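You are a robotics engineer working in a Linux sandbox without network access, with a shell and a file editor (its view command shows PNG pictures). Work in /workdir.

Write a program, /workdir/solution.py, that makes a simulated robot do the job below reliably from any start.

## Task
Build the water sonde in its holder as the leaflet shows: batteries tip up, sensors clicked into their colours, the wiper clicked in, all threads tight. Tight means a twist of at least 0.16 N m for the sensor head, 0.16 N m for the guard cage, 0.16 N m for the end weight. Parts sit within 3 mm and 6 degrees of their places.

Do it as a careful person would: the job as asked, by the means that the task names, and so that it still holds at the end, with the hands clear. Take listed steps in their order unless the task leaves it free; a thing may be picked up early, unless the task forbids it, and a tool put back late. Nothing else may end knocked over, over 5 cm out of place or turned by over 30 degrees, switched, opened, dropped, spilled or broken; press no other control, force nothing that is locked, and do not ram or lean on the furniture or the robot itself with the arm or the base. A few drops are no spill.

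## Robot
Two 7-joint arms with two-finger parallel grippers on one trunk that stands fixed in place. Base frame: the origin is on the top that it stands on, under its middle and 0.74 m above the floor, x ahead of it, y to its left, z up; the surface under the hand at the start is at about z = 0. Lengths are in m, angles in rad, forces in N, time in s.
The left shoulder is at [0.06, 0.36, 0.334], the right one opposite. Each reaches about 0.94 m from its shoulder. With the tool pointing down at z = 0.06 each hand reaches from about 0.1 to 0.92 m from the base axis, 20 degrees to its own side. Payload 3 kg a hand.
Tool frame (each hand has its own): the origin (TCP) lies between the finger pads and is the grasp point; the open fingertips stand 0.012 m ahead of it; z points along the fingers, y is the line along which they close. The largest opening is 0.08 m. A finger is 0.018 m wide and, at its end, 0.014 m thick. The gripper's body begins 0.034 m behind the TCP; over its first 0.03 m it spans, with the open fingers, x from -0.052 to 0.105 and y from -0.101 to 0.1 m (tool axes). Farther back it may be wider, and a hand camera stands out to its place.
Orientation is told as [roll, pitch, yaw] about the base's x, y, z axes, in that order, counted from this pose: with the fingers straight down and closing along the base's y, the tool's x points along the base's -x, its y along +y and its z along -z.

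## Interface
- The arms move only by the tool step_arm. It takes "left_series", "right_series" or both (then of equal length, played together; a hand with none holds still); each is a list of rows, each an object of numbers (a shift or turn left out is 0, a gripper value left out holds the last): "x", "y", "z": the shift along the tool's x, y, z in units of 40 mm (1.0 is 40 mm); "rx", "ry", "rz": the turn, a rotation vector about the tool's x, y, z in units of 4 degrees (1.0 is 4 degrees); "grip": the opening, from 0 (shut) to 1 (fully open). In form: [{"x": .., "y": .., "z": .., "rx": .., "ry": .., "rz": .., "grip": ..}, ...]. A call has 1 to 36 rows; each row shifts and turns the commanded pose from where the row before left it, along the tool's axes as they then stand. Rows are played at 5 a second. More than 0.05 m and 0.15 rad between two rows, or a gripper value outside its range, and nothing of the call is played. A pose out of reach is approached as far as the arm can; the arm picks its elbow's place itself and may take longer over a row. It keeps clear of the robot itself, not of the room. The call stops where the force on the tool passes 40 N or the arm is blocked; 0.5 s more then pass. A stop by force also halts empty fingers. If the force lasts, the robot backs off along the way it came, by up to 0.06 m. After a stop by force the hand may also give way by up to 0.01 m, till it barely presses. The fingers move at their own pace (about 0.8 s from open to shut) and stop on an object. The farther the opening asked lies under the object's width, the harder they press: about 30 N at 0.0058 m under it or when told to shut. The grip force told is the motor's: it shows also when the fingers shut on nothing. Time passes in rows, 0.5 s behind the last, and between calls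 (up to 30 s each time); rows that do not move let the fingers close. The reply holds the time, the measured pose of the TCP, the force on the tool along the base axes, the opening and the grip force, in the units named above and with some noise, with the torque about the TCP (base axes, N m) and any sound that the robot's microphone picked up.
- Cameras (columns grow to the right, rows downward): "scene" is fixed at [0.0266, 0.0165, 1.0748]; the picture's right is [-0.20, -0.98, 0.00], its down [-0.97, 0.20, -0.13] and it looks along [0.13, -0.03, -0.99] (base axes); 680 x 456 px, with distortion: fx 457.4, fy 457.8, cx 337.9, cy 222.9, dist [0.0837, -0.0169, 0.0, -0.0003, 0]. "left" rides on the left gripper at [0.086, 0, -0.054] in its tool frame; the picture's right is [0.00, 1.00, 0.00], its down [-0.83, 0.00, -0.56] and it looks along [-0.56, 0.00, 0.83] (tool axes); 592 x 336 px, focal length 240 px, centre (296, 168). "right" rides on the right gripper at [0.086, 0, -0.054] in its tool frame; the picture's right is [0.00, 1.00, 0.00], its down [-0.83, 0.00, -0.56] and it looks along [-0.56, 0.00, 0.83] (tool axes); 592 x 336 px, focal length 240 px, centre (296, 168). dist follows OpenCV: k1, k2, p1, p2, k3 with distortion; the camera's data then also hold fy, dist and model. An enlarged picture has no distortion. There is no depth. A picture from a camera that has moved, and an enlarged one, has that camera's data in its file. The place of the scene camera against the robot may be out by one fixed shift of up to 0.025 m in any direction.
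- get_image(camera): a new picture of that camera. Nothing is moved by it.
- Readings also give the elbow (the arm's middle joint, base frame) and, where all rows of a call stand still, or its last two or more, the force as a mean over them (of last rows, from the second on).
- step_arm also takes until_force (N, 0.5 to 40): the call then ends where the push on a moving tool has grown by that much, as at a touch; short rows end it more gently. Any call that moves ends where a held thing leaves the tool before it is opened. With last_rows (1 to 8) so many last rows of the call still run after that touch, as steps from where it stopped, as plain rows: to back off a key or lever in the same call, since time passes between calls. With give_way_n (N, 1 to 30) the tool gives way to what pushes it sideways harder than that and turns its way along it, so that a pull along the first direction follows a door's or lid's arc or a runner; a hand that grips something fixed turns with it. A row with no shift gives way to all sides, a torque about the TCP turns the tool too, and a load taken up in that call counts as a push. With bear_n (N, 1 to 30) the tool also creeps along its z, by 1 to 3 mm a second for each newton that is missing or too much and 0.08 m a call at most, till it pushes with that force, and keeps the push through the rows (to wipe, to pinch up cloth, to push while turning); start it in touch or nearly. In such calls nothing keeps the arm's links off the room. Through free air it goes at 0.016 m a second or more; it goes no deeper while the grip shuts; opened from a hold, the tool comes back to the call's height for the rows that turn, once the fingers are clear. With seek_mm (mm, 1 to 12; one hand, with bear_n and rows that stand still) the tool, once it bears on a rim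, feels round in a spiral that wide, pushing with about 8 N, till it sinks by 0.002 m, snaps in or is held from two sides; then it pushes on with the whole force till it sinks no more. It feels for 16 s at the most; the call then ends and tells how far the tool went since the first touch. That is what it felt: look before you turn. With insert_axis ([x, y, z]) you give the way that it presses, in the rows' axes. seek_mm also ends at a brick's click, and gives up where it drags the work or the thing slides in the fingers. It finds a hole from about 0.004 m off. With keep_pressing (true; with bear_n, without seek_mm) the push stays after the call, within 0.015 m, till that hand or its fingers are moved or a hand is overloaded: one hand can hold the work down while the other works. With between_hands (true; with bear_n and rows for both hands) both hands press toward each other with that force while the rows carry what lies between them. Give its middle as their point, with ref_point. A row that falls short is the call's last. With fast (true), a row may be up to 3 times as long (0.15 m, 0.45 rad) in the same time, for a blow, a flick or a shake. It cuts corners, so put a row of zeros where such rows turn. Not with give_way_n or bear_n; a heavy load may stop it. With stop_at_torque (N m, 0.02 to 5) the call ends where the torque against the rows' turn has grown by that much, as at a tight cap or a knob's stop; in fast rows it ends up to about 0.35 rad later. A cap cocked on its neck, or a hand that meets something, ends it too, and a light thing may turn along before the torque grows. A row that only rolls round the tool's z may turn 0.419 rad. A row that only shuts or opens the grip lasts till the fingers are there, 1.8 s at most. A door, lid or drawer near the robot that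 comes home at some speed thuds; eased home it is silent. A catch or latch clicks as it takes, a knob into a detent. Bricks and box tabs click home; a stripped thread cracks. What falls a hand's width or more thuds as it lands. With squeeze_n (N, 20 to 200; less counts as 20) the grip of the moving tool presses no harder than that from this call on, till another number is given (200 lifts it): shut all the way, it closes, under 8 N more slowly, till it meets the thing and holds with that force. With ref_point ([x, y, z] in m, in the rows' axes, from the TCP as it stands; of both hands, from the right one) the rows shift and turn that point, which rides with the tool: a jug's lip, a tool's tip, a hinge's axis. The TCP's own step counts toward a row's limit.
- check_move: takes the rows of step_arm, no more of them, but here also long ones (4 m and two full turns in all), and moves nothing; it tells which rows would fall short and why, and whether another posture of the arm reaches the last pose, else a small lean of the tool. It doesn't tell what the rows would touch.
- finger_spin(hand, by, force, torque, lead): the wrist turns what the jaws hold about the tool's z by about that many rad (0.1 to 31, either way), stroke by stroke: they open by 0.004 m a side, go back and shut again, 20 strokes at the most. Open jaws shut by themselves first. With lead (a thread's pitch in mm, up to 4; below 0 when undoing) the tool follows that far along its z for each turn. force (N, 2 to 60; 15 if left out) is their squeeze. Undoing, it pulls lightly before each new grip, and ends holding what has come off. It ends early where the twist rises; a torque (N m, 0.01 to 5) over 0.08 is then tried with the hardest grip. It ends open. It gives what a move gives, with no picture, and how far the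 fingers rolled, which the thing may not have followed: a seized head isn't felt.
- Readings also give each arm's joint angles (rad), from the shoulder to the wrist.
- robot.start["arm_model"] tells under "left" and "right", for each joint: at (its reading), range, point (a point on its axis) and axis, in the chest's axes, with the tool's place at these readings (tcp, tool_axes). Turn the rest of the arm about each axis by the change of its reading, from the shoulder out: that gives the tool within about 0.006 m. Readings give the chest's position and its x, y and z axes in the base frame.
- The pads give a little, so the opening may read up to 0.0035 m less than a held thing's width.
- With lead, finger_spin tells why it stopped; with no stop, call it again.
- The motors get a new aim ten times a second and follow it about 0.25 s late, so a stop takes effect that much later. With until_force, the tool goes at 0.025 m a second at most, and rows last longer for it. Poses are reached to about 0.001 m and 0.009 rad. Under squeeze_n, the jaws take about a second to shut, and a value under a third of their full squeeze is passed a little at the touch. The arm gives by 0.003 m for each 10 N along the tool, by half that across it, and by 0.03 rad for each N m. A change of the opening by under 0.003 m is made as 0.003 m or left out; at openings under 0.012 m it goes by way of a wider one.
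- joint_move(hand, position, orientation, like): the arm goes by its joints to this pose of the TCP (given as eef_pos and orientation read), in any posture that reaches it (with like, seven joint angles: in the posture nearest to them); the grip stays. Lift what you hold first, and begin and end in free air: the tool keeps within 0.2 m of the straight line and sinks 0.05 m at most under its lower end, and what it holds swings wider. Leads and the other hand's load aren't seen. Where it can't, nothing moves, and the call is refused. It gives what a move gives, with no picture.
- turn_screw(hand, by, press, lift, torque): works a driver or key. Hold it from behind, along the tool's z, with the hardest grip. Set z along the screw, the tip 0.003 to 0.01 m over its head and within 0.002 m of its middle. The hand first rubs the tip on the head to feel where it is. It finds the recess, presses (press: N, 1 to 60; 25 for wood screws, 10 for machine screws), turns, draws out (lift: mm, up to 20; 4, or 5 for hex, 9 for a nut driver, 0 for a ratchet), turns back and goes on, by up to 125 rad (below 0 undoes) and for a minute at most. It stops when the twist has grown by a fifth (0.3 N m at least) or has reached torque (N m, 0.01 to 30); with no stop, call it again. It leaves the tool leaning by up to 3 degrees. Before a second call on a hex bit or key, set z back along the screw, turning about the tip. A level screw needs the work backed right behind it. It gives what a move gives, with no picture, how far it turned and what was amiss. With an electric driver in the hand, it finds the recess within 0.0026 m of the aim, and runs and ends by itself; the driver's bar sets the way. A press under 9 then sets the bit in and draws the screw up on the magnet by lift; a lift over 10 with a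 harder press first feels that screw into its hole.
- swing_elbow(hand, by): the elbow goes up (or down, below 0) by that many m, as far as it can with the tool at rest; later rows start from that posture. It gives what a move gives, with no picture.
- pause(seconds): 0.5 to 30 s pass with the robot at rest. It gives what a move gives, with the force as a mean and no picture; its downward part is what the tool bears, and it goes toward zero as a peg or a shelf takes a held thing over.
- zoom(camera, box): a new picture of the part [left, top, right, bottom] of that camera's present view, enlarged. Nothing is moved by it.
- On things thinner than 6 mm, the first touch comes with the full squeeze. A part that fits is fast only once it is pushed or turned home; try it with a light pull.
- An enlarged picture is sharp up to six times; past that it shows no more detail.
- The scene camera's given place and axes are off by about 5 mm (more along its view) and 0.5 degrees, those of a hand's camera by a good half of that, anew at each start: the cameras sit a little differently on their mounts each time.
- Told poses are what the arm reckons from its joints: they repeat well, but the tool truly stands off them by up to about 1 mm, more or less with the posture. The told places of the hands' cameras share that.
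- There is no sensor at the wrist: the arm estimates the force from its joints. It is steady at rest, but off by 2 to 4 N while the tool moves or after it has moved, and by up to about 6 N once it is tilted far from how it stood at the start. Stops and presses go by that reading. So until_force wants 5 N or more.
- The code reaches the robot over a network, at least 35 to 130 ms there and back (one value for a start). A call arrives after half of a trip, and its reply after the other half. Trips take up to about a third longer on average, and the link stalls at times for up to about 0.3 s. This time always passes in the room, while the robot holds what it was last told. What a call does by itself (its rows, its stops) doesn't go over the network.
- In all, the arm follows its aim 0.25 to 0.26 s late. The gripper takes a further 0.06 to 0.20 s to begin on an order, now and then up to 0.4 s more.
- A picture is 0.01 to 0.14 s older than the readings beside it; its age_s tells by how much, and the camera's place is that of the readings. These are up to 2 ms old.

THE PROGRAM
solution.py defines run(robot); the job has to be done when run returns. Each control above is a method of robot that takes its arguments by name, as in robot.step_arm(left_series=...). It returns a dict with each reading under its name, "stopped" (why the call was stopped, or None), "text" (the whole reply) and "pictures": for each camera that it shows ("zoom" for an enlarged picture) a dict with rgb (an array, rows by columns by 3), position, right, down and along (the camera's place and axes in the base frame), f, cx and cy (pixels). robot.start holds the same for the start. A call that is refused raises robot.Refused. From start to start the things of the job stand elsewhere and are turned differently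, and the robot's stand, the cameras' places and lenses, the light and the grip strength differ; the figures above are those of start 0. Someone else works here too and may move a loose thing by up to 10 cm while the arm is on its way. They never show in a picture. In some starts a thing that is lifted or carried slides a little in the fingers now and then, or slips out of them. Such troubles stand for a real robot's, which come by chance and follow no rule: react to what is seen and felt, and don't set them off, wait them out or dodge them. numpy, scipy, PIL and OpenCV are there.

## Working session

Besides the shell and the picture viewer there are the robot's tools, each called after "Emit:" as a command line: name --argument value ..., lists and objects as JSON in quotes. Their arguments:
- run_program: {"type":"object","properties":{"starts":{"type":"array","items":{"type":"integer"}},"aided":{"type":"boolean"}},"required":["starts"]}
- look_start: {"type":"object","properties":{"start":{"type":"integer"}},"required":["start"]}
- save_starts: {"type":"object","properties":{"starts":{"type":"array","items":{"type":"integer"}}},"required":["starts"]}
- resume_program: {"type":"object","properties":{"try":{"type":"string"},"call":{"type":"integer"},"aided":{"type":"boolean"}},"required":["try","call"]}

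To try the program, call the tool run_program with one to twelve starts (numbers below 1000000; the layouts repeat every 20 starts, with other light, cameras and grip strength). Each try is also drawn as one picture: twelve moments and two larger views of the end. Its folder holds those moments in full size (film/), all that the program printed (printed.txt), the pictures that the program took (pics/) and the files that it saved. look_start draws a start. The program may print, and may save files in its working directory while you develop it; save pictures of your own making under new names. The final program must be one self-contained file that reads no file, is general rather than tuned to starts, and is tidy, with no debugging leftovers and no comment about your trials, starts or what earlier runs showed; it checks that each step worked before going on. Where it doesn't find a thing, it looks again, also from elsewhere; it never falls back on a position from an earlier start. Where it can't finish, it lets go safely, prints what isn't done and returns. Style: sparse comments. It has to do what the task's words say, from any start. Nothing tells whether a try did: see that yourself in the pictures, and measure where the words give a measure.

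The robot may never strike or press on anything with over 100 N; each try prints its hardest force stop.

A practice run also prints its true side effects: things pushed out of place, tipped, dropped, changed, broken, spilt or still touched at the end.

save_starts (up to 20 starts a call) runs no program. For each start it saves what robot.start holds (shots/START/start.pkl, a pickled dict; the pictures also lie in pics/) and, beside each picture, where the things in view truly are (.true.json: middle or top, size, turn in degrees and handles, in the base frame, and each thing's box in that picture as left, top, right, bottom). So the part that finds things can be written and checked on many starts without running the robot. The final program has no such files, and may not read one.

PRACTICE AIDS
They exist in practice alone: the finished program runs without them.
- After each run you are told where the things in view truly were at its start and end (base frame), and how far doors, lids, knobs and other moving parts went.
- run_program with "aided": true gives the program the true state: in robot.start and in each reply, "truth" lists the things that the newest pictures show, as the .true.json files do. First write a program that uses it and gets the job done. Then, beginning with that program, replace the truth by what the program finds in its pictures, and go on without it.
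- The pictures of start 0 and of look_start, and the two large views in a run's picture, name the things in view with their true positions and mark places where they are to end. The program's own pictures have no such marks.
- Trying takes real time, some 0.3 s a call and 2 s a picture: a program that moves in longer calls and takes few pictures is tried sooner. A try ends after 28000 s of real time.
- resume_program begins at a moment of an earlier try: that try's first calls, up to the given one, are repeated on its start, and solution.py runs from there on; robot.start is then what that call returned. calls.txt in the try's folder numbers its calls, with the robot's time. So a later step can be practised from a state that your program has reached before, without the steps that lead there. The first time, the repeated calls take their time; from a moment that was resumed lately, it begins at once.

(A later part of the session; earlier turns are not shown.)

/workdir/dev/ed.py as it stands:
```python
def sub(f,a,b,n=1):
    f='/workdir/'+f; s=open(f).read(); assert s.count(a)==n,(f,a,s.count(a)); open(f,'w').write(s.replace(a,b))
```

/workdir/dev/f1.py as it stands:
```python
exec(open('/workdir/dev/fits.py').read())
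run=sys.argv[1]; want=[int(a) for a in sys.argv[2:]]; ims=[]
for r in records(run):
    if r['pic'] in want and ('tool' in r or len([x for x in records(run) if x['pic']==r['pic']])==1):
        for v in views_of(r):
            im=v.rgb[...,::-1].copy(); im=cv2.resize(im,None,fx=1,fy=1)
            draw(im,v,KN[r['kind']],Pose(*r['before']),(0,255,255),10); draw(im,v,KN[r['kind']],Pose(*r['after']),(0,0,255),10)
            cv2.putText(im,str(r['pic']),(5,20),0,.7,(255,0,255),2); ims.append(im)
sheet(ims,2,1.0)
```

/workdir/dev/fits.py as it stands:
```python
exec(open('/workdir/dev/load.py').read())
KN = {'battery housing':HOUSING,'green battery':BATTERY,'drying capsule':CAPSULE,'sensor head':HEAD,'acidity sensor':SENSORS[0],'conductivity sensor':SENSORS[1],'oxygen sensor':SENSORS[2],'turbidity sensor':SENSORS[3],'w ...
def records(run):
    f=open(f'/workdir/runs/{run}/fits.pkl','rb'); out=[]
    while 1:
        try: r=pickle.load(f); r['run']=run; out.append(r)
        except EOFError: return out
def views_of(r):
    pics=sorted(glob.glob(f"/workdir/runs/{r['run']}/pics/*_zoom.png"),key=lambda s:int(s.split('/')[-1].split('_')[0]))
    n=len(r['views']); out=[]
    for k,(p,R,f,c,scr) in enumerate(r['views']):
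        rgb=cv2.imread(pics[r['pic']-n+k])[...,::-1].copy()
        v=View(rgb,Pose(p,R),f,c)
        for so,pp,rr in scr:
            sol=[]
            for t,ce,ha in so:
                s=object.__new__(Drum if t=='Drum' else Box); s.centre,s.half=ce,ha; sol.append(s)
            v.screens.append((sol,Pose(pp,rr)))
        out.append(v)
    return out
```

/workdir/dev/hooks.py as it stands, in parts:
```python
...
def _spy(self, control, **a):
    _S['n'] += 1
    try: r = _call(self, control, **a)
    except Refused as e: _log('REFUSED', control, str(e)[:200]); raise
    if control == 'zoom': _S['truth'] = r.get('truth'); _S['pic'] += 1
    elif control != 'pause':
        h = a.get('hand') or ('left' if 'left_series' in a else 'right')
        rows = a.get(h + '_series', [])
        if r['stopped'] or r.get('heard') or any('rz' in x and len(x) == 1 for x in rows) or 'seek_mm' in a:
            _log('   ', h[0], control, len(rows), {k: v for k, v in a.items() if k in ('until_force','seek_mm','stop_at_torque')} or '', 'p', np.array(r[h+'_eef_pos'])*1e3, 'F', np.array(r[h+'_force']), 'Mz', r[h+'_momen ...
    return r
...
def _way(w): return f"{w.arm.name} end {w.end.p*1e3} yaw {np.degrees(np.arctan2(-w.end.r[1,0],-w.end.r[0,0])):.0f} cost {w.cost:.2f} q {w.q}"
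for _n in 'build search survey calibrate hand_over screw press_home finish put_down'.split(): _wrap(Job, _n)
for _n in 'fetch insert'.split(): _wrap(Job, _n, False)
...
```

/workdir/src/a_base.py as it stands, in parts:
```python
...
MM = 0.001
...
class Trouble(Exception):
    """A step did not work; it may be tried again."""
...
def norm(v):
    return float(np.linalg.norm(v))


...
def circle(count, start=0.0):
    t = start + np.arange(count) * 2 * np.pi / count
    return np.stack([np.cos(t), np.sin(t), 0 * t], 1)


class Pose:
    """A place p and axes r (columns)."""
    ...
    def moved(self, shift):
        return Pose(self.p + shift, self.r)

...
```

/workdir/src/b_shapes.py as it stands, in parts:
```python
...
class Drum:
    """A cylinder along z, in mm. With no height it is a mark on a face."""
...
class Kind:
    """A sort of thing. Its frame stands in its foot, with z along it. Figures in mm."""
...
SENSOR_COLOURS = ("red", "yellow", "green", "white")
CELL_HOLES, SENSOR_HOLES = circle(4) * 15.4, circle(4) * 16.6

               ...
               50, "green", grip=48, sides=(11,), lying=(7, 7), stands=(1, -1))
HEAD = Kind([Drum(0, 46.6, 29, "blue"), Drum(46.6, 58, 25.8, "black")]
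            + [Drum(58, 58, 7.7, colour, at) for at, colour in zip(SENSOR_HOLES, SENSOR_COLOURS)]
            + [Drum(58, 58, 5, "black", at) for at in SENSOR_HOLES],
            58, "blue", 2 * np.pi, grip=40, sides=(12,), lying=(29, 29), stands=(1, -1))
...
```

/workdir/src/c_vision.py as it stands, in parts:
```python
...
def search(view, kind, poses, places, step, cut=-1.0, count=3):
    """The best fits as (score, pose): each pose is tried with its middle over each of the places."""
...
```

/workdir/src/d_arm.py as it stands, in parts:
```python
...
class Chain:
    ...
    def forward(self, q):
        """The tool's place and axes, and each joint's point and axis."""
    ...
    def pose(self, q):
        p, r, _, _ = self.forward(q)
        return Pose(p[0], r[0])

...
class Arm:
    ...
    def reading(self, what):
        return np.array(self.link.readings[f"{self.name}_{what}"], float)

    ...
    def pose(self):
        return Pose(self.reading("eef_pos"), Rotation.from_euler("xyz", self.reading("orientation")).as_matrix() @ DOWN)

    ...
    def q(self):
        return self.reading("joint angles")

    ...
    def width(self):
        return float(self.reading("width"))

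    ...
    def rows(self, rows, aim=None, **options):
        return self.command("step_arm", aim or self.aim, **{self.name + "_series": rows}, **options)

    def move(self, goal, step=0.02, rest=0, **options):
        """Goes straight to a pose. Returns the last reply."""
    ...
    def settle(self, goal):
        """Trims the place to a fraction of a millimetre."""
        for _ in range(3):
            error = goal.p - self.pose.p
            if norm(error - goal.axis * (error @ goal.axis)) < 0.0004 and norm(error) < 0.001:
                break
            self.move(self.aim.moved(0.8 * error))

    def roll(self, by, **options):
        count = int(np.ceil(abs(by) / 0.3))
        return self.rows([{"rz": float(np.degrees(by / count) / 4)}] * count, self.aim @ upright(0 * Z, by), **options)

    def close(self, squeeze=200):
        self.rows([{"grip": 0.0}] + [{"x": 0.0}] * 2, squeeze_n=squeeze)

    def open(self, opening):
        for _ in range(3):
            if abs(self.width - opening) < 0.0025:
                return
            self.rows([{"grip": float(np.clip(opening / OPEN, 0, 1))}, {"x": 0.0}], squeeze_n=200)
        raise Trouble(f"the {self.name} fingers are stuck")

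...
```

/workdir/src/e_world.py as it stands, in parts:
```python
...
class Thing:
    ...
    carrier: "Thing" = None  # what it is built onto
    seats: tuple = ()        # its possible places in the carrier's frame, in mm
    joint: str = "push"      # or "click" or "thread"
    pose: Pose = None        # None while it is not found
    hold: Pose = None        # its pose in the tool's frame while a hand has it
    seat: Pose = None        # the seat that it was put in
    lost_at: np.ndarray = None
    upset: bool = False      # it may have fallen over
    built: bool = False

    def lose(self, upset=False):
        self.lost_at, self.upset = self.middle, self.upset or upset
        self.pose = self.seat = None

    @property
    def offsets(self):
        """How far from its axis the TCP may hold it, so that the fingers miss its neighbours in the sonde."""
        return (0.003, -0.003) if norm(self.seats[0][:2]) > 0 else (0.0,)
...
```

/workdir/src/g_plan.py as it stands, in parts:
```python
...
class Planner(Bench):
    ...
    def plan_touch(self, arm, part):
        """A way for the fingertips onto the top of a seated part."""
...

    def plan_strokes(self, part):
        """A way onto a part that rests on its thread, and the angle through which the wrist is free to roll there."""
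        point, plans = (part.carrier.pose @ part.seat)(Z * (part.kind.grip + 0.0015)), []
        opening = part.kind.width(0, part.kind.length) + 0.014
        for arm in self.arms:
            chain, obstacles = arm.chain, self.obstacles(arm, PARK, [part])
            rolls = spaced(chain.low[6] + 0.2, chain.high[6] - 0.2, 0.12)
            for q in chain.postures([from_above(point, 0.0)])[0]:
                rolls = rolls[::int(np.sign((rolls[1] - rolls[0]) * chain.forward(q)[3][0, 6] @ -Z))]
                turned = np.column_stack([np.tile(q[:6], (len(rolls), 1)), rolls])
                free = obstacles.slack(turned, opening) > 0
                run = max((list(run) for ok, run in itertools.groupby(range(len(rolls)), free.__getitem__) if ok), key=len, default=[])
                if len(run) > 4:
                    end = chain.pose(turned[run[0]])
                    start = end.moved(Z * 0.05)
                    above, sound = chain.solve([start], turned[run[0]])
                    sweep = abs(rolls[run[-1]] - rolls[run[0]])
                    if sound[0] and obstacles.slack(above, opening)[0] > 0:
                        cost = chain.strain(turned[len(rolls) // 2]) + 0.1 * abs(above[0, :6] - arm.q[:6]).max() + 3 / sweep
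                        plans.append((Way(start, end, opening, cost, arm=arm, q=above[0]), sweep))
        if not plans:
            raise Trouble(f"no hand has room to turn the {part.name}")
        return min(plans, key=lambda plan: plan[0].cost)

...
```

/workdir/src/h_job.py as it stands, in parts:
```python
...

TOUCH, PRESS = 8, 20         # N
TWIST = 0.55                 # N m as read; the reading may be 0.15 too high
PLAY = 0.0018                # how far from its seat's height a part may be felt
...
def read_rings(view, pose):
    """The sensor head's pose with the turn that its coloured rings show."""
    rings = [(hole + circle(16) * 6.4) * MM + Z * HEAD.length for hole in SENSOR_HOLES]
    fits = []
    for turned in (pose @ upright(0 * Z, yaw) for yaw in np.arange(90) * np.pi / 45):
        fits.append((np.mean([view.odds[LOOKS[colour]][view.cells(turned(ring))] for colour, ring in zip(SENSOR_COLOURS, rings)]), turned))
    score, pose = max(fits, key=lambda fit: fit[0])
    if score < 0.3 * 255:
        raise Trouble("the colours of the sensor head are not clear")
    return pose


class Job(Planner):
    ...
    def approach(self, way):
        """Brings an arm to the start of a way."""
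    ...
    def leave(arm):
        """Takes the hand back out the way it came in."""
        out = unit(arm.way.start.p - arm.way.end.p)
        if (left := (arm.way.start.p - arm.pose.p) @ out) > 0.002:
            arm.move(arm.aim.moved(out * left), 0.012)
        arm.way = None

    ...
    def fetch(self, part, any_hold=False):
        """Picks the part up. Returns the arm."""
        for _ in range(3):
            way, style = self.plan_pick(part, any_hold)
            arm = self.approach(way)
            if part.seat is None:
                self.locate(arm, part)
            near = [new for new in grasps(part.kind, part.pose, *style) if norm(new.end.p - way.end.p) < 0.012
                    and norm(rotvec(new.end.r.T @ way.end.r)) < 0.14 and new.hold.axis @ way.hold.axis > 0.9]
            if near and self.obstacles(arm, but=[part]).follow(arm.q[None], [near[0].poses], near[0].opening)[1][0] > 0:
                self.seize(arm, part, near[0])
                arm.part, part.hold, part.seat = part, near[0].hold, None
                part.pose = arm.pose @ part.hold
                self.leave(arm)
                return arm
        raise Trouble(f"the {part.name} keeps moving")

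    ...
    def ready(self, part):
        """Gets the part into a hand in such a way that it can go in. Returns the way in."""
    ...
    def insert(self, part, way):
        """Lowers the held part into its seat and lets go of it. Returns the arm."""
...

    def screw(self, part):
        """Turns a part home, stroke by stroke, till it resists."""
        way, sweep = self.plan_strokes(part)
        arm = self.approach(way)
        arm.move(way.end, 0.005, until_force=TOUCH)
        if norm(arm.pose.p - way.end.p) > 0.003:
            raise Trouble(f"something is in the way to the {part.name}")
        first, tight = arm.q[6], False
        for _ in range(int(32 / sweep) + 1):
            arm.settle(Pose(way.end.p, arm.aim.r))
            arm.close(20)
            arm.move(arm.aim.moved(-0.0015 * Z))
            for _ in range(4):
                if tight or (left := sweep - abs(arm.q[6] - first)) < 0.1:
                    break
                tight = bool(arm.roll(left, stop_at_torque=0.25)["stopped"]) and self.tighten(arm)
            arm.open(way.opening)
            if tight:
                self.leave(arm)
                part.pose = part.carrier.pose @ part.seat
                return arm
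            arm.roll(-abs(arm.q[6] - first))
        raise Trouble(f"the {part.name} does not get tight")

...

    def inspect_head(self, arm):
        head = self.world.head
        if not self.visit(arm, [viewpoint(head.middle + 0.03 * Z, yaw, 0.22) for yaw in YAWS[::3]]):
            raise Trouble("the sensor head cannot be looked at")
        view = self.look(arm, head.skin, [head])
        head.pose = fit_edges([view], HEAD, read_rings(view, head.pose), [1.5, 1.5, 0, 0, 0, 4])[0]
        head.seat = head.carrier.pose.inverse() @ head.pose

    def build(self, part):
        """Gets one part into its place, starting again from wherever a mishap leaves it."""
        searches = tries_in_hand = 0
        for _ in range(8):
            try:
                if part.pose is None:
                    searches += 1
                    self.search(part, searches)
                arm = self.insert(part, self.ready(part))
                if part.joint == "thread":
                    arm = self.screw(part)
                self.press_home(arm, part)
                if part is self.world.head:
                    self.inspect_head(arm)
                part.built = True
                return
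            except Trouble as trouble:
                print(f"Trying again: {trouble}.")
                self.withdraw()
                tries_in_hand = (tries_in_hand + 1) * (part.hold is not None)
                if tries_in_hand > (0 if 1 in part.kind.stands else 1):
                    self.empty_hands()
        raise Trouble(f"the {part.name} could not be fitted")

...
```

```bash
cd /workdir && python3 - <<'E'
import sys; sys.path.insert(0,'dev')
from ed import sub
sub('src/b_shapes.py','''HEAD = Kind([Drum(0, 46.6, 29, "blue"), Drum(46.6, 58, 25.8, "black")]
            + [Drum(58, 58, 7.7, colour, at) for at, colour in zip(SENSOR_HOLES, SENSOR_COLOURS)]
            + [Drum(58, 58, 5, "black", at) for at in SENSOR_HOLES],''','''HEAD = Kind([Drum(0, 46.6, 29, "blue"), Drum(46.6, 58, 25.6, "black")]
            + [Drum(RINGS, RINGS, 8, colour, at) for at, colour in zip(SENSOR_HOLES, SENSOR_COLOURS)]
            + [Drum(RINGS, RINGS, 5, "black", at) for at in SENSOR_HOLES],''')
sub('src/b_shapes.py',"CELL_HOLES, SENSOR_HOLES = circle(4) * 15.4, circle(4) * 16.6","CELL_HOLES, SENSOR_HOLES, RINGS = circle(4) * 15.4, circle(4) * 16.6, 59.3")
sub('src/h_job.py',"rings = [(hole + circle(16) * 6.4) * MM + Z * HEAD.length for hole in SENSOR_HOLES]","rings = [(hole + circle(16) * 6.5 + Z * RINGS) * MM for hole in SENSOR_HOLES]")
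sub('src/d_arm.py','''    def roll(self, by, **options):
        count = int(np.ceil(abs(by) / 0.3))''','''    def roll(self, by, step=0.3, **options):
        count = max(1, int(np.ceil(abs(by) / step)))''')
s=open('src/h_job.py').read()
a=s.index("    def screw(self, part):"); b=s.index("    def inspect_head")
s=s[:a]+'''    def strokes(self, part, total, squeeze):
        """Yields the arm, gripping a part on its thread, and the angle that it may roll, till the total is used up."""
        way, sweep = self.plan_strokes(part, np.sign(total))
        arm = self.approach(way)
        arm.move(way.end, 0.005, until_force=TOUCH)
        if norm(arm.pose.p - way.end.p) > 0.003:
            raise Trouble(f"something is in the way to the {part.name}")
        first = arm.q[6]
        for _ in range(int(abs(total) / sweep) + 1):
            arm.roll(-np.sign(total) * abs(arm.q[6] - first))
            arm.settle(Pose(way.end.p, arm.aim.r))
            arm.close(squeeze)
            if arm.width < part.kind.width(0, part.kind.length) - 0.01:
                part.lose(upset=True)
                raise Trouble(f"the {part.name} is not on its thread")
            yield arm, lambda: sweep - abs(arm.q[6] - first)
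            arm.open(way.opening)
        self.leave(arm)

    def screw(self, part):
        """Turns a part home till it resists. Returns the arm."""
        for arm, left in self.strokes(part, 30, 20):
            arm.move(arm.aim.moved(-0.0015 * Z))
            for _ in range(5):
                if left() > 0.05 and arm.roll(left(), stop_at_torque=0.25)["stopped"] and self.tighten(arm, left()):
                    arm.open(arm.way.opening)
                    self.leave(arm)
                    part.pose = part.carrier.pose @ part.seat
                    return arm
        part.misfit = True
        raise Trouble(f"the {part.name} does not get tight")

    @staticmethod
    def tighten(arm, left):
        """Creeps up to the resistance, then builds up the twist in small steps. Returns whether it got there."""
        if arm.roll(min(left + 0.1, 0.52), 0.015, stop_at_torque=0.25)["stopped"]:
            for _ in range(12):
                if arm.roll(0.008)["stopped"] or arm.reading("moment")[2] > TWIST:
                    return True
        return False

    def unscrew(self, part):
        for arm, left in self.strokes(part, -20, 40):
            arm.roll(-left())

    def press_home(self, arm, part):
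        """Feels for the top of a seated part with the fingertips, and presses it down unless it is home."""
        way = self.plan_touch(arm, part)
        self.approach(way)
        felt = arm.move(way.end.moved(-0.007 * Z), 0.0015, until_force=TOUCH)["stopped"]
        if felt and (part.joint == "click" or part.joint == "push" and arm.pose.p[2] > way.end.p[2] + PLAY):
            arm.move(Pose(np.append(arm.aim.p[:2], way.end.p[2] - 0.012), arm.aim.r), 0.0012, until_force=PRESS)
        high = arm.pose.p[2] - way.end.p[2]
        self.leave(arm)
        if not felt:
            part.lose(upset=True)
            raise Trouble(f"the {part.name} is not in its seat")
        part.misfit = high > PLAY
        part.pose = (part.carrier.pose @ part.seat).moved(Z * high * part.misfit)
        if part.misfit:
            raise Trouble(f"the {part.name} stands {high / MM:.0f} mm too high")

'''+s[b:]
open('src/h_job.py','w').write(s)
sub('src/h_job.py','''                arm = self.insert(part, self.ready(part))
                if part.joint == "thread":
''','''                if part.misfit and part.joint == "thread":
                    self.unscrew(part)
                if part.seat is None or part.misfit:
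                    arm = self.insert(part, self.ready(part))
                if part.joint == "thread":
''')
sub('src/h_job.py',"arm.part, part.hold, part.seat = part, near[0].hold, None","arm.part, part.hold, part.seat, part.misfit = part, near[0].hold, None, False")
sub('src/h_job.py',"TOUCH, PRESS = 8, 20 ","TOUCH, PRESS = 8, 28 ")
sub('src/e_world.py',"    built: bool = False\n","    misfit: bool = False     # it is in its seat, but has to come out again\n    built: bool = False\n")
sub('src/e_world.py',"        self.pose = self.seat = None\n","        self.pose, self.seat, self.misfit = None, None, False\n")
sub('src/g_plan.py',"def plan_strokes(self, part):","def plan_strokes(self, part, sense):")
sub('src/g_plan.py',"rolls = rolls[::int(np.sign((rolls[1] - rolls[0]) * chain.forward(q)[3][0, 6] @ -Z))]","rolls = rolls[::int(sense * np.sign((rolls[1] - rolls[0]) * chain.forward(q)[3][0, 6] @ -Z))]")
sub('dev/hooks.py',"hand_over screw","hand_over screw unscrew")
sub('dev/hooks.py',"any('rz' in x and len(x) == 1 for x in rows)","any('rz' in x and len(x) == 1 and x['rz'] > 0 for x in rows)")
E
grep -n "plan_strokes" dev/*.py; sed -i 's/plan_strokes(part)/plan_strokes(part,1)/' dev/p2.py; python3 dev/build.py hooks
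```

```text
dev/hooks.py:64:_wrap(Job, 'plan_strokes', lambda r: _way(r[0]) + f' sweep {r[1]:.1f}')
dev/p2.py:39:                w,sw=J.plan_strokes(part); arm=at(J,F,w); arm.roll(sw); J.leave(arm); s+=f" {arm.name[0]}{sw:.1f}"
1943 lines
```

Emit:
run_program --starts '[1,9]' --aided true

```text
start 1: the program ran to its end; ended at 1823 s after 1243 calls; force stops 1, the hardest at 40 N; side effects: none; picture: runs/025_start1/film.png
truly, at the start (base frame, m): battery housing middle [0.381, 0.078, 0.037], turned -158.0 degrees; green battery middle [0.361, 0.345, 0.025], turned -70.0 degrees; green battery middle [0.468, -0.167, 0.025], turned -174.0 degrees; green battery middle [0.348, 0.295, 0.025], turned 109.0 degrees; green battery middle [0.315, 0.111, 0.025], turned -42.0 degrees; drying capsule middle [0.501, 0.137, 0.036], turned -87.0 degrees; sensor head middle [0.248, -0.107, 0.029], turned 7.0 degrees; acidity sensor middle [0.353, -0.271, 0.032], turned -96.0 degrees; conductivity sensor middle [0.404, -0.322, 0.036], turned -96.0 degrees; oxygen sensor middle [0.348, -0.316, 0.04], turned -96.0 degrees; turbidity sensor middle [0.408, -0.277, 0.044], turned -96.0 degrees; wiper middle [0.438, -0.533, 0.006], turned -71.0 degrees; guard cage middle [0.168, -0.222, 0.029], turned -164.0 degrees; end weight middle [0.512, -0.336, 0.01], turned -59.0 degrees; sensor block middle [0.376, -0.319, 0.015], turned -96.0 degrees; sample bottle middle [0.76, -0.52, 0.068], turned -107.0 degrees
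truly, at the end (base frame, m): battery housing middle [0.38, -0.1, 0.045], turned -180.0 degrees; sensor head middle [0.38, -0.1, 0.099], turned -163.0 degrees; acidity sensor middle [0.364, -0.105, 0.144], turned -49.0 degrees; conductivity sensor middle [0.385, -0.116, 0.148], turned 116.0 degrees; oxygen sensor middle [0.396, -0.095, 0.152], turned -49.0 degrees; turbidity sensor middle [0.375, -0.084, 0.156], turned -49.0 degrees; wiper middle [0.454, 0.073, 0.006], turned -160.0 degrees; guard cage middle [0.168, -0.222, 0.029], turned -164.0 degrees; end weight middle [0.512, -0.336, 0.01], turned -59.0 degrees
Trying again: the sensor head does not get tight.
Trying again: the sensor head does not get tight.
Trying again: the wiper does not go in.
Trying again: the wiper stands 6 mm too high.
Trying again: the fingers missed the wiper.
Trying again: the fingers missed the wiper.
Trying again: the fingers missed the wiper.
Trying again: the fingers missed the wiper.
Trying again: the fingers missed the wiper.
Trying again: the fingers missed the wiper.
Stopped: the wiper could not be fitted.
Not done: wiper, guard cage, end weight.

start 9: the program ran to its end; ended at 2137 s after 1282 calls; force stops 0; side effects: none; picture: runs/025_start9/film.png
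truly, at the start (base frame, m): battery housing middle [0.451, 0.158, 0.037], turned 52.0 degrees; green battery middle [0.516, 0.364, 0.025], turned 16.0 degrees; green battery middle [0.364, 0.189, 0.025], turned -114.0 degrees; green battery middle [0.499, 0.323, 0.025], turned -152.0 degrees; green battery middle [0.298, 0.289, 0.025], turned -61.0 degrees; drying capsule middle [0.414, 0.253, 0.036], turned -76.0 degrees; sensor head middle [0.235, 0.07, 0.029], turned 35.0 degrees; acidity sensor middle [0.392, -0.125, 0.032], turned -96.0 degrees; conductivity sensor middle [0.443, -0.176, 0.036], turned -96.0 degrees; oxygen sensor middle [0.387, -0.17, 0.04], turned -96.0 degrees; turbidity sensor middle [0.447, -0.131, 0.044], turned -96.0 degrees; wiper middle [0.145, -0.222, 0.006], turned 123.0 degrees; guard cage middle [0.503, -0.023, 0.029], turned -141.0 degrees; end weight middle [0.372, -0.41, 0.01], turned 0.0 degrees; leaflet middle [0.687, 0.077, 0.133], turned -87.0 degrees; sensor block middle [0.415, -0.173, 0.015], turned -96.0 degrees
truly, at the end (base frame, m): battery housing middle [0.38, 0.05, 0.045], turned 0.0 degrees; green battery middle [0.366, 0.05, 0.073], turned 32.0 degrees; green battery middle [0.381, 0.066, 0.073], turned -168.0 degrees; sensor head middle [0.38, 0.05, 0.099], turned 45.0 degrees; acidity sensor middle [0.392, 0.061, 0.144], turned -172.0 degrees; conductivity sensor middle [0.369, 0.061, 0.148], turned 25.0 degrees; oxygen sensor middle [0.369, 0.038, 0.152], turned 159.0 degrees; turbidity sensor middle [0.392, 0.038, 0.156], turned 9.0 degrees; wiper middle [0.38, 0.05, 0.164], turned 59.0 degrees; guard cage middle [0.381, 0.05, 0.165], turned 105.0 degrees; end weight middle [0.372, -0.41, 0.01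], turned 0.0 degrees
Trying again: the right arm finds no way.
Trying again: the wiper does not go in.
Trying again: the wiper does not go in.
Trying again: the wiper is not where it was.
Trying again: the wiper does not go in.
Trying again: the wiper does not go in.
Trying again: the wiper is not where it was.
Trying again: the guard cage does not get tight.
Trying again: the guard cage does not get tight.
Trying again: the guard cage left the right hand.
Trying again: the guard cage is nowhere to be seen.
Trying again: the guard cage is nowhere to be seen.
Trying again: the guard cage is not where it was.
Trying again: the guard cage is nowhere to be seen.
Trying again: the guard cage is nowhere to be seen.
Stopped: the guard cage could not be fitted.
Not done: guard cage, end weight.
```

```bash
cd /workdir && cat > dev/lg.sh <<'E'
#!/bin/bash
# lg.sh run from-pattern lines : compact log
f=/workdir/runs/$1/log.txt
n=$(grep -n -m1 "$2" $f | cut -d: -f1)
tail -n +$n $f | python3 -c "
import sys,re
run=[]
for l in sys.stdin:
    m=re.search(r'step_arm 1  p.* Mz (\S+) q7',l)
    if m: run.append(m.group(1)); continue
    if run: print('      steps Mz',*run); run=[]
    l=re.sub(r'\s+',' ',l); l=re.sub(r'\((left|right) hand\): ','',l); l=l.replace('was asked; the commanded pose now','').replace('step_arm ','').replace(\"{'until_force': \",'uf').replace(\"{'stop_at_torque': \",'tq').replace('the torque grew by the amount asked; the','TORQUE')
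    l=re.sub(r' cpu \S+','',l)
    print(l[:${4:-170}])
" | grep -v "${5:-^$}" | head -${3:-60}
E
chmod +x dev/lg.sh; dev/lg.sh 025_start9 "build sensor head" 120
```

```text
[254 391s] build sensor head 
[254 391s] plan_pick sensor head right end [234.3 69.7 40. ] yaw 121 cost 0.03 q [ 1.2 0.1 0. 2.5 0. 0.5 -0.9](0.0, (0, 0), 0.02) 
[259 397s] best sensor head 0.85 [234.3 69.7 0. ] up 1 
[259 397s] fit 55 sensor head 0.94 moved [ 0.5 -0.2 0. ] err [-0.2 -0.4 -0. ] tilt 0.0/0 yaw 35/35 
[267 410s] held 56 sensor head [0.87, 0.81, 0.88, 0.21, 0.13, 0.19] hold [-0.2 -0.1 38.8] d [-0.2 -0.1 -1.2] deg [ 0.1 -0.1 -0.3] err [ 0.3 -0.1 0.4] tilt 0.1/0 yaw 45/45
[267 410s] fit 56 battery housing 0.71 moved [ 0.2 -0.3 0. ] err [ 0.6 0.4 -0. ] tilt 0.0/0 yaw 0/0 
[270 413s] held 57 sensor head [0.88, 0.83, 0.9, 0.24, 0.25, 0.16] hold [-0.4 -0.5 38.5] d [-0.2 -0.3 -0.4] deg [ 0.1 0. -0.2] err [-0.3 0.4 0.5] tilt 0.0/0 yaw 45/45 
[270 413s] fit 57 battery housing 0.80 moved [-0.3 0.4 0. ] err [ 0.3 0.8 -0. ] tilt 0.0/0 yaw 0/0 
[275 419s] r 8 uf8} p [380.2 50.4 115. ] F [-1. 0.1 -0.7] Mz -0.06 q7 -1.447 w 0.058 row 7 TOUCH  
[277 422s] screw sensor head 
[277 422s] plan_strokes sensor head right end [380.4 50.8 111.9] yaw -110 cost 0.57 q [ 0.9 0.2 -0. 2.3 0. 0.6 -3.4] sweep 5.3 
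[285 440s] r 18 tq0.25} p [380. 50.8 110.5] F [ 0. -1.6 0.5] Mz -0.28 q7 1.45 w 0.058 
[286 441s] r 2 tq0.25} p [380.2 50.6 110.4] F [ 0.7 -0.3 -0.6] Mz -0.09 q7 1.843 w 0.058 
[287 441s] r 1 tq0.25} p [380. 50.8 110.3] F [ 0.5 0.2 -0.4] Mz -0.03 q7 1.902 w 0.058 
[295 457s] r 17 tq0.25} p [380. 50.5 110.2] F [ 1.2 0.7 -0.5] Mz -0.13 q7 1.487 w 0.0573 
[296 458s] r 2 tq0.25} p [380. 50.5 110. ] F [ 0.7 1. -0.3] Mz -0.04 q7 1.852 w 0.0573 
[297 458s] r 1 tq0.25} p [380.1 50.6 110. ] F [-1.3 -0.2 0. ] Mz 0.01 q7 1.897 w 0.0573 
[305 475s] r 17 tq0.25} p [379.7 50.8 110.5] F [-1.4 -1.8 -0.6] Mz -0.07 q7 1.492 w 0.0578 
[306 476s] r 2 tq0.25} p [379.9 50.5 110.4] F [ 0.4 0.5 -1.6] Mz 0.0 q7 1.848 w 0.0578 
[307 477s] r 1 tq0.25} p [379.9 50.5 110.4] F [ 2.3 0.3 -2.5] Mz 0.01 q7 1.897 w 0.0578 
[315 491s] r 17 tq0.25} p [380. 50.1 111. ] F [ 1.2 1.7 -0.8] Mz -0.17 q7 -0.801 w 0.0569 row 10 the torque grew by the amount asked; th 
[316 493s] r 35 tq0.25} p [380.1 49.9 111. ] F [ 1.5 1.2 -0.3] Mz -0.18 q7 -0.742 w 0.0569 row 6 TORQUE 
      steps Mz -0.04 0.06 0.08 0.1 0.09 0.07 0.06 0.04 0.06 0.08 0.06 0.09
[329 503s] r 9 tq0.25} p [379.9 50. 111.1] F [ 0.4 0.3 -2.2] Mz -0.05 q7 -0.574 w 0.0573 row 2 TORQUE 
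[330 509s] r 35 tq0.25} p [379.8 50. 110.9] F [ 1.6 0.1 -1.5] Mz -0.03 q7 -0.323 w 0.0572 row 22 the torque grew by the amount asked; th 
      steps Mz 0.02 0.17 0.31 0.3 0.27 0.27 0.32 0.31 0.45 0.57
[342 520s] press_home right sensor head 
[346 527s] r 14 uf8} p [380.7 51.2 140.5] F [-1.1 0.2 0.3] Mz -0.11 q7 0.122 w 0.0398 row 11 TOUCH  
[350 531s] fit 58 sensor head 0.90 moved [-0.3 -1. 0. ] err [ 0. -0.2 0.4] tilt 0.0/0 yaw 43/44 
[350 531s] build red sensor 
[350 531s] plan_pick red sensor left end [ 389.1 -123.2 54. ] yaw -45 cost 0.43 q [ 1. 0.4 -0. 2.1 0. 0.7 0.2](0.003, (0, 0), 0.02) 
[358 547s] best red sensor 0.91 [ 391.9 -125.3 5. ] up 1 
[358 547s] fit 59 acidity sensor 0.73 moved [0.3 0.4 0. ] err [ 0.2 0.1 -0.5] tilt 0.0/0 yaw 0/-96 
[365 561s] held 60 red sensor [0.65, 0.31, 0.32, 0.33, 0.21, 0.29] hold [-3.3 0.3 45.7] d [-0.3 0.3 -3.3] deg [-0.1 -0. -0. ] err [ 0.4 -0.8 2.1] tilt 0.1/0 yaw -122/-173
[365 561s] fit 60 sensor head 0.63 moved [0.5 0.2 0. ] err [0.5 0. 0.4] tilt 0.0/0 yaw 44/44 
[368 564s] held 61 red sensor [0.61, 0.47, 0.58, 0.29, 0.24, 0.36] hold [-4.3 0.3 46.5] d [-1.1 0.1 0.8] deg [-0. -1.3 0. ] err [ 0.6 -0.8 0.7] tilt 1.3/0 yaw -121/-172 
[368 564s] fit 61 sensor head 0.78 moved [-0.3 -0.4 0. ] err [ 0.2 -0.4 0.4] tilt 0.0/0 yaw 43/44 
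[371 568s] l 7 uf8} p [394. 63.3 166.2] F [-0.5 -1. 0.4] Mz 0.09 q7 -1.363 w 0.0111 row 7 TOUCH  l 
[373 570s] press_home left red sensor 
[377 577s] l 16 uf8} p [395.7 62.8 184. ] F [-0.1 0.8 1.3] Mz 0.15 q7 -1.398 w 0.0 row 14 TOUCH  
[378 580s] l 12 uf28} p [395.8 63. 182.7] F [-0.4 -0.8 1.6] Mz 0.1 q7 -1.401 w 0.0 row 12 TOUCH  snap 
[379 581s] build yellow sensor 
[379 581s] plan_pick yellow sensor left end [ 443.7 -173. 62. ] yaw -120 cost 0.19 q [ 0.9 0.5 0. 1.8 -0. 0.8 -1.1](0.003, (0, 0), 0.02) 
[383 587s] best yellow sensor 0.94 [ 443.7 -175.6 5. ] up 1 
[383 587s] fit 62 conductivity sensor 0.82 moved [-0.6 -0.6 0. ] err [ 0.1 -0.2 -0.5] tilt 0.0/0 yaw 0/-96 
[391 601s] held 63 yellow sensor [0.76, 0.22, 0.34, 0.3, 0.24, 0.5] hold [-3.7 0.2 56.1] d [-0.7 0.2 -0.9] deg [-0.1 -0.6 -0. ] err [ 1.3 -0.2 0.5] tilt 0.6/0 yaw -2/22 
[391 601s] fit 63 sensor head 0.65 moved [0.2 0.3 0. ] err [ 0.4 -0.1 0.4] tilt 0.0/0 yaw 44/44 
[394 605s] held 64 yellow sensor [0.52, 0.44, 0.23, 0.32, 0.31, 0.35] hold [-3.5 0.2 56.3] d [0.2 0.1 0.1] deg [-0. 0.1 -0. ] err [1.6 0.4 0.7] tilt 0.2/1 yaw -1/23 
[394 605s] fit 64 sensor head 0.82 moved [0.2 0.3 0. ] err [0.6 0.2 0.4] tilt 0.0/0 yaw 44/44 
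[399 611s] l 7 uf8} p [366.6 61.6 175.3] F [-0.9 -0.8 2.3] Mz 0.02 q7 0.745 w 0.0111 row 7 TOUCH  l 
[401 614s] press_home left yellow sensor 
[405 620s] l 16 uf8} p [366.2 64.6 192. ] F [-1. 0.2 -0.1] Mz 0.05 q7 0.745 w 0.0 row 12 TOUCH  
[406 623s] l 12 uf28} p [366.9 64. 190.9] F [-0.2 1.3 0. ] Mz 0.08 q7 0.744 w 0.0 row 9 TOUCH  l snap 
[407 624s] build green sensor 
[407 624s] plan_pick green sensor right end [ 390.4 -168.8 70. ] yaw 180 cost 0.21 q [ 0.5 -0.2 0. 2.8 0. 0.5 -2.6](0.003, (0, 0), 0.02) 
[415 638s] best green sensor 0.96 [ 387.4 -169.6 5. ] up 1 
[415 638s] fit 65 oxygen sensor 0.77 moved [-0.7 -0.2 0. ] err [-0.3 0.2 -0.5] tilt 0.0/0 yaw 0/-96 
[422 652s] held 66 green sensor [0.53, 0.26, 0.35, 0.24, 0.19, 0.53] hold [-4. 0.2 64.9] d [-1. 0.2 -0.1] deg [-0.1 -0.8 0. ] err [0.6 0.8 0.6] tilt 0.7/0 yaw 74/158 
[422 652s] fit 66 sensor head 0.82 moved [-0.7 -0.6 0. ] err [-0.1 -0.5 0.4] tilt 0.0/0 yaw 44/44 
[425 656s] held 67 green sensor [0.59, 0.45, 0.18, 0.38, 0.27, 0.26] hold [-3.8 -0.1 64.8] d [ 0.2 -0.3 -0.2] deg [ 0.1 0. -0. ] err [ 0.1 0.3 -0.1] tilt 0.3/1 yaw 73/158
[425 656s] fit 67 sensor head 0.91 moved [ 0.3 0.4 -0. ] err [ 0.2 -0.1 0.4] tilt 0.0/0 yaw 44/44 
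[430 662s] r 8 uf8} p [367.6 36.1 183.6] F [1.1 0. 1.7] Mz -0.18 q7 -0.34 w 0.0111 row 8 TOUCH  
[432 665s] press_home right green sensor 
[436 672s] r 16 uf8} p [365.5 36.2 199.6] F [0.5 1.4 1.1] Mz -0.17 q7 -0.353 w 0.0 row 15 TOUCH  
[437 675s] r 12 uf28} p [365.9 37.1 198.6] F [-3.3 -2.3 25.8] Mz -0.09 q7 -0.349 w 0.0 snap 
[438 676s] build white sensor 
[438 676s] plan_pick white sensor right end [ 444.6 -132.7 78. ] yaw 45 cost 0.16 q [ 0.5 -0. 0. 2.6 0. 0.6 -0.3](0.003, (0, 0), 0.02) 
[442 681s] best white sensor 0.92 [ 447.4 -130.6 5. ] up 1 
[442 681s] fit 68 turbidity sensor 0.82 moved [0.4 0.1 0. ] err [ 0.8 0.5 -0.5] tilt 0.0/0 yaw 0/-96 
[449 694s] held 69 white sensor [0.68, 0.4, 0.61, 0.37, 0.32, 0.41] hold [-3.7 0. 72.7] d [-0.7 0. -0.3] deg [-0. -0.4 -0. ] err [-0.7 0.2 0. ] tilt 0.5/0 yaw 148/7 
[449 694s] fit 69 sensor head 0.77 moved [0.1 0.2 0. ] err [0.3 0.1 0.4] tilt 0.0/0 yaw 44/44 
[452 699s] held 70 white sensor [0.75, 0.48, 0.55, 0.4, 0.34, 0.52] hold [-2.2 -0.1 71.6] d [ 1.5 -0.1 -1.1] deg [ 0.1 1.1 -0. ] err [-0.2 0.4 1.2] tilt 1.1/0 yaw 148/7 
[452 699s] fit 70 sensor head 0.87 moved [-0.1 -0.2 0. ] err [ 0.2 -0.1 0.4] tilt 0.0/0 yaw 44/44 
[454 702s] r 8 uf8} p [394.4 36.4 191.5] F [0.3 1.2 0.8] Mz -0.16 q7 -1.716 w 0.0111 row 8 TOUCH  
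[456 706s] press_home right white sensor 
[460 713s] r 16 uf8} p [394.5 35.7 207.6] F [1.7 0.4 1.8] Mz -0.11 q7 -1.979 w 0.0 row 14 TOUCH  
[461 716s] r 12 uf28} p [395. 36.3 206.5] F [-1.6 -2.8 24.9] Mz -0.17 q7 -1.983 w 0.0 snap 
[462 717s] build wiper 
[462 717s] plan_pick wiper left end [ 140.3 -225.5 14.8] yaw -148 cost 3.65 q [ 1.3 0.4 0.1 2.1 0.3 0.5 -1.4](0.0, (0, -12), 0.02) 
[470 734s] best wiper 0.73 [ 106.9 -248. 4.8] up 0 
[470 734s] fit 71 wiper 0.56 moved [-0.1 -0.5 0. ] err [ 1. -0.6 -0.1] tilt 88.7/88 yaw 123/123 
[474 744s] plan_pick wiper left end [545.8 439.6 13.2] yaw 33 cost 0.55 q [-0.2 0.2 -0. 2.4 0. 0.5 0.4](0.0, (0, 0), 0.02) 
[474 744s] put_down 
[478 758s] l 33 uf6} p [547.5 440.9 18. ] F [1.5 1.6 0. ] Mz 0.11 q7 -2.827 w 0.0086 row 33 TOUCH  
[480 761s] plan_pick wiper left end [545.9 439.8 16.3] yaw 34 cost 0.60 q [-0.2 0.2 -0. 2.4 0. 0.5 0.4](0.0, (0, 0), 0.02) 
[484 768s] best wiper 0.79 [513. 419.3 4.8] up 0 
[484 768s] fit 72 wiper 0.46 moved [ 0.9 -0.4 0. ] err [ 1.6 1.5 -0.1] tilt 88.7/88 yaw 124/123 
[488 778s] hand_over left wiper 
[488 778s] plan_handover left wiper right end [387. 201. 222.1] yaw 146 cost 0.49 q [ 1.1 0.1 -0. 2.3 -0.1 0.3 -1.4] giver [-0.2 0.1 0.2 2.5 0.8 1.4 -2.7] 
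[489 778s] REFUSED joint_move it found no way there; nothing moved 
[498 794s] held 74 wiper [0.39, 0.25, 0.25, 0.21, 0.28, 0.31] hold [40.9 0.4 7.9] d [ 0.9 0.4 -0.5] deg [ 0.1 0.5 -0.1] err [0.6 0. 1.2] tilt 29.2/28 yaw -34/-43 
[508 811s] held 75 wiper [0.24, 0.22, 0.18, 0.11, 0.1, 0.13] hold [ 0. 0.3 93.7] d [ 0. 0.3 -1.3] deg [-0.1 0.1 0.4] err [-0.9 -0.8 2.1] tilt 0.3/1 yaw -137/-146 
[508 811s] fit 75 sensor head 0.64 moved [-0.3 0.1 0. ] err [-0.1 -0. 0.4] tilt 0.0/0 yaw 44/44 
[511 816s] held 76 wiper [0.27, 0.34, 0.25, 0.09, 0.14, 0.11] hold [ 8.8 0.4 93.7] d [ 8.8 0.2 -0.1] deg [-0.1 5.4 0.3] err [-2.9 -3.2 1.8] tilt 5.4/1 yaw -136/-145 
[511 816s] fit 76 sensor head 0.78 moved [-0.2 -0.1 0. ] err [-0.3 -0.2 0.4] tilt 0.0/0 yaw 44/44 
[515 821s] r 8 uf8} p [380.4 50. 223.6] F [ 0. -0.2 0.1] Mz -0.01 q7 0.148 w 0.0129 row 5 TOUCH  
[517 822s] held 77 wiper [0.23, 0.2, 0.16, 0.11, 0.17, 0.19] hold [ 9.3 0.2 93.5] d [ 0.4 -0.2 -0.1] deg [ 0. 0.3 -0.4] err [-2.3 -2.2 1.6] tilt 0.8/2 yaw -136/-146 
[517 822s] fit 77 sensor head 0.78 moved [ 0.3 -0.2 -0. ] err [ 0.1 -0.4 0.4] tilt 0.0/0 yaw 44/44 
[522 827s] r 8 uf8} p [380. 49.7 223.5] F [ 1.8 -0.7 -0.4] Mz -0.13 q7 0.169 w 0.0129 row 5 TOUCH  
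[523 844s] r 5 {'seek_mm': 5} p [382.8 45.2 220.6] F [-1.1 4. 6.6] Mz -0.15 q7 0.145 w 0.0131 
[525 845s] held 78 wiper [0.35, 0.3, 0.2, 0.14, 0.14, 0.17] hold [ 9.3 0.7 90.6] d [ 0. 0.4 -2.9] deg [-0. 0.1 1.2] err [-2.3 -2.8 1.2] tilt 0.2/3 yaw -138/-143 
[525 845s] fit 78 sensor head 0.77 moved [0.1 0.2 0. ] err [ 0.1 -0.2 0.4] tilt 0.0/0 yaw 44/44 
[527 848s] r 7 uf8} p [380.4 49.8 220.7] F [-0.1 1. -0.3] Mz -0.17 q7 0.133 w 0.0131 row 4 TOUCH  
[528 865s] r 5 {'seek_mm': 5} p [382.8 55.6 218. ] F [-0.6 -0.5 8.6] Mz -0.17 q7 0.14 w 0.0133 
[528 865s] !! TROUBLE in insert : the wiper does not go in 
[532 869s] held 79 wiper [0.31, 0.33, 0.22, 0.07, 0.09, 0.08] hold [10.2 1.2 86.7] d [ 0.9 0.5 -3.9] deg [-0. 0.8 2.3] err [-1.5 0.9 2.1] tilt 1.0/3 yaw -138/-141 
[532 869s] fit 79 sensor head 0.59 moved [ 0.1 -0.1 0. ] err [ 0.2 -0.3 0.4] tilt 0.0/0 yaw 45/45 
[535 874s] held 80 wiper [0.5, 0.5, 0.25, 0.13, 0.14, 0.14] hold [10.5 1.6 86.8] d [0.3 0.4 0.1] deg [0. 0.2 1.8] err [-1.2 1.3 1.9] tilt 0.3/3 yaw -137/-138 
[535 874s] fit 80 sensor head 0.72 moved [-0.2 0.2 0. ] err [ 0. -0.1 0.4] tilt 0.0/0 yaw 45/45 
[540 879s] r 8 uf8} p [380.8 50.4 217.5] F [ 0.2 -0.4 0.2] Mz -0.12 q7 0.054 w 0.0131 row 5 TOUCH  
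[542 880s] held 81 wiper [0.41, 0.6, 0.33, 0.15, 0.2, 0.2] hold [18.8 1.6 86.3] d [ 8.3 0. -0.5] deg [0. 5.5 0.1] err [-3.3 -0.9 1.9] tilt 5.6/3 yaw -135/-137 
[542 880s] fit 81 sensor head 0.74 moved [ 0.1 -0. 0. ] err [ 0.1 -0.2 0.4] tilt 0.0/0 yaw 45/45 
[544 883s] r 8 uf8} p [380.5 49. 217.7] F [0.4 1.3 0.6] Mz -0.28 q7 0.07 w 0.0131 row 5 TOUCH  
[545 900s] r 5 {'seek_mm': 5} p [385.3 46.4 216.4] F [-0.8 4.5 8.7] Mz -0.22 q7 0.061 w 0.0131 
[547 901s] held 82 wiper [0.57, 0.38, 0.45, 0.19, 0.21, 0.23] hold [19.9 2.2 83.8] d [ 1.1 0.6 -2.4] deg [0. 0.9 1.9] err [-1.8 -1.5 0.9] tilt 1.4/1 yaw -137/-138 
[547 901s] fit 82 sensor head 0.80 moved [-0.1 -0.1 0. ] err [-0.9 -0.3 0.4] tilt 0.0/0 yaw 45/45 
[552 906s] r 7 uf8} p [380.7 49.6 216.2] F [0.2 0.2 0.6] Mz -0.09 q7 0.033 w 0.0131 row 4 TOUCH  
[553 923s] r 5 {'seek_mm': 5} p [377.8 44.7 216.1] F [ 3. -1.7 8.5] Mz -0.08 q7 0.042 w 0.013 
[553 923s] !! TROUBLE in insert : the wiper does not go in 
[554 926s] put_down 
```

```bash
cd /workdir && python3 dev/f1.py 025_start9 61 67 71 74 75 76 | head; dev/lg.sh 025_start9 "build guard cage" 45 170 "r [12] tq\|  *fit "
```

```text
[705 1235s] build guard cage 
[705 1235s] plan_pick guard cage left end [474.9 -48. 36.7] yaw 39 cost 0.85 q [ 0.8 0.5 -0. 1.9 -0. 1. 1.5](0.0, (-15, 0), 0.02) 
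[714 1250s] best guard cage 0.74 [465.8 -52.6 29. ] up 0 
[718 1260s] hand_over left guard cage 
[718 1260s] plan_handover left guard cage right end [ 419.8 -248.9 207.8] yaw 34 cost 0.27 q [-0.3 0. 0.2 2.4 0.6 1.5 -1. ] giver [ 1.1 0.4 -0. 2.3 0.4 -0.2 -0.2] 
[726 1271s] held 107 guard cage [0.62, 0.37, 0.31, 0.41, 0.21, 0.31] hold [ 9.8 -0.5 8.4] d [-0.2 -0.5 0.4] deg [-0. 0.1 0.2] err [ 0.7 -0.9 0.9] tilt 51.4/129 yaw -56/10
[738 1293s] held 108 guard cage [0.78, 0.78, 0.34, 0.53, 0.17, 0.35] hold [-1. -0.2 94.2] d [-1. -0.2 0.2] deg [ 0. -0.3 0. ] err [-0.4 0.3 1.5] tilt 0.4/180 yaw -180/-10
[741 1299s] held 109 guard cage [0.76, 0.75, 0.33, 0.75, 0.25, 0.28] hold [-0.8 -0.1 94.5] d [0.2 0.1 0.3] deg [-0. -0. 0.] err [-0.3 0.1 0.6] tilt 0.1/180 yaw 180/-101 
[745 1306s] screw guard cage 
[745 1306s] plan_strokes guard cage right end [380.4 50.3 212.5] yaw -110 cost 0.58 q [ 0.9 0. -0. 2.3 0. 0.9 -3.4] sweep 5.3 
[753 1320s] r 18 tq0.25} p [380.2 50.5 212.5] F [1.4 1.2 0.5] Mz -0.22 q7 -2.053 w 0.0567 row 6 TORQUE 
[754 1329s] r 35 tq0.25} p [380.8 50.2 212.8] F [-1.3 0.6 -1.1] Mz 0.05 q7 -1.566 w 0.0567 row 34 the torque grew by the amount asked; th 
      steps Mz 0.05 0.04 0.01 0.02 0.02 0.01 0.01 0.02 0.02 0.0 0.01 -0.02
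[767 1342s] r 12 tq0.25} p [380.5 50.3 212.7] F [ 0.3 1. -0.8] Mz -0.11 q7 1.88 w 0.0567 
[772 1354s] r 18 tq0.25} p [380.7 50.5 212.1] F [-1.2 0.7 3.4] Mz -0.13 q7 1.885 w 0.0576 
[778 1368s] r 18 tq0.25} p [380. 50.2 211.2] F [ 0.8 -0.1 -0.1] Mz 0.01 q7 1.866 w 0.0567 
[784 1382s] r 18 tq0.25} p [380. 50.3 211.5] F [0.8 0. 2.2] Mz -0.23 q7 1.868 w 0.0576 
[792 1397s] r 18 tq0.25} p [380.4 50.9 212.1] F [-0.7 -0.2 0.7] Mz -0.28 q7 1.869 w 0.0567 
[798 1411s] r 18 tq0.25} p [380.1 50. 211.1] F [-0.3 -0.2 -0.4] Mz -0.2 q7 1.881 w 0.0575 
[800 1414s] !! TROUBLE in screw : the guard cage does not get tight 
[800 1414s] unscrew guard cage 
[800 1414s] plan_strokes guard cage right end [380.3 50.3 212.5] yaw -56 cost 0.57 q [ 0.9 0. -0. 2.3 0. 0.9 1.9] sweep 5.3 
[808 1431s] r 18 p [380.4 50.6 212.9] F [ 1.6 1.6 -1.4] Mz -0.18 q7 1.874 w 0.0723 
[812 1443s] r 18 p [380.7 50. 212.7] F [ 0.8 0.5 -0.8] Mz -0.13 q7 1.862 w 0.0716 
[817 1455s] r 18 p [379.8 50.7 212.6] F [ 0.2 -0.1 -0.9] Mz -0.18 q7 1.873 w 0.0723 
[824 1466s] plan_pick guard cage right end [380.9 50.5 210.8] yaw -135 cost 0.04 q [ 0.9 -0.1 0. 2.2 0. 1. -3. ](0.0, (0, 0), 0.02) 
[834 1482s] held 110 guard cage [0.8, 0.27, 0.47, 0.55, 0.17, 0.48] hold [-0.4 -0.1 93.5] d [-0.4 -0.1 -0.5] deg [ 0. -0.3 -0. ] err [ 0.3 -0.5 1.5] tilt 0.1/180 yaw -165
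[837 1487s] held 111 guard cage [0.75, 0.78, 0.34, 0.56, 0.22, 0.33] hold [-0.3 -0.1 93.8] d [0.1 0. 0.2] deg [-0. -0.1 -0. ] err [-0.1 0.1 0.6] tilt 0.2/180 yaw -165/-14
[844 1497s] screw guard cage 
[844 1497s] plan_strokes guard cage right end [380.6 50.1 212.5] yaw -110 cost 0.58 q [ 0.9 0. -0. 2.3 0. 0.9 -3.4] sweep 5.3 
[852 1514s] r 18 tq0.25} p [380.6 50.3 211.4] F [-0.7 0. -0.9] Mz -0.08 q7 1.887 w 0.0569 
[860 1529s] r 18 tq0.25} p [380.8 50.2 211.4] F [1.1 1.2 2.1] Mz -0.13 q7 1.894 w 0.0575 
[867 1545s] r 18 tq0.25} p [380.6 50.3 211.2] F [ 0.7 0. -1.5] Mz -0.16 q7 1.88 w 0.0569 
[873 1558s] r 18 tq0.25} p [380.6 49.8 211.6] F [-0.7 -0.3 2.1] Mz -0.01 q7 1.874 w 0.0575 
[881 1573s] r 18 tq0.25} p [381. 49.4 212. ] F [-2. -0.7 2.3] Mz -0.24 q7 1.88 w 0.0567 
[887 1587s] r 18 tq0.25} p [380.6 49.7 211.8] F [-0.3 2.1 2.3] Mz -0.11 q7 1.881 w 0.0575 
[889 1590s] !! TROUBLE in screw : the guard cage does not get tight 
[889 1590s] unscrew guard cage 
[889 1590s] plan_strokes guard cage right end [380.6 50.1 212.5] yaw -56 cost 0.58 q [ 0.9 0. -0. 2.3 0. 0.9 1.9] sweep 5.3 
[897 1606s] r 18 p [380.6 50.2 212.4] F [ 0.8 0.7 -1.9] Mz -0.09 q7 1.876 w 0.0724 
[901 1617s] r 18 p [380.8 50. 212.1] F [-0.3 -0.4 -1.5] Mz -0.14 q7 1.868 w 0.0715 
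[905 1628s] r 18 p [380.9 49.9 212.3] F [ 3.2 0.4 -0.6] Mz -0.21 q7 1.871 w 0.0724 
[910 1638s] plan_pick guard cage right end [381.4 50.3 210.7] yaw -120 cost 0.04 q [ 0.9 -0.1 0. 2.2 0. 1. -3.3](0.0, (0, 0), 0.02) 
[917 1651s] r 8 p [380.9 49.6 271. ] F [-0.8 0.7 -1.3] Mz -0.24 q7 -3.278 w 0.0 row 6 the held thing left the tool; the comman 
[917 1651s] !! TROUBLE in fetch : the guard cage left the right hand 
```

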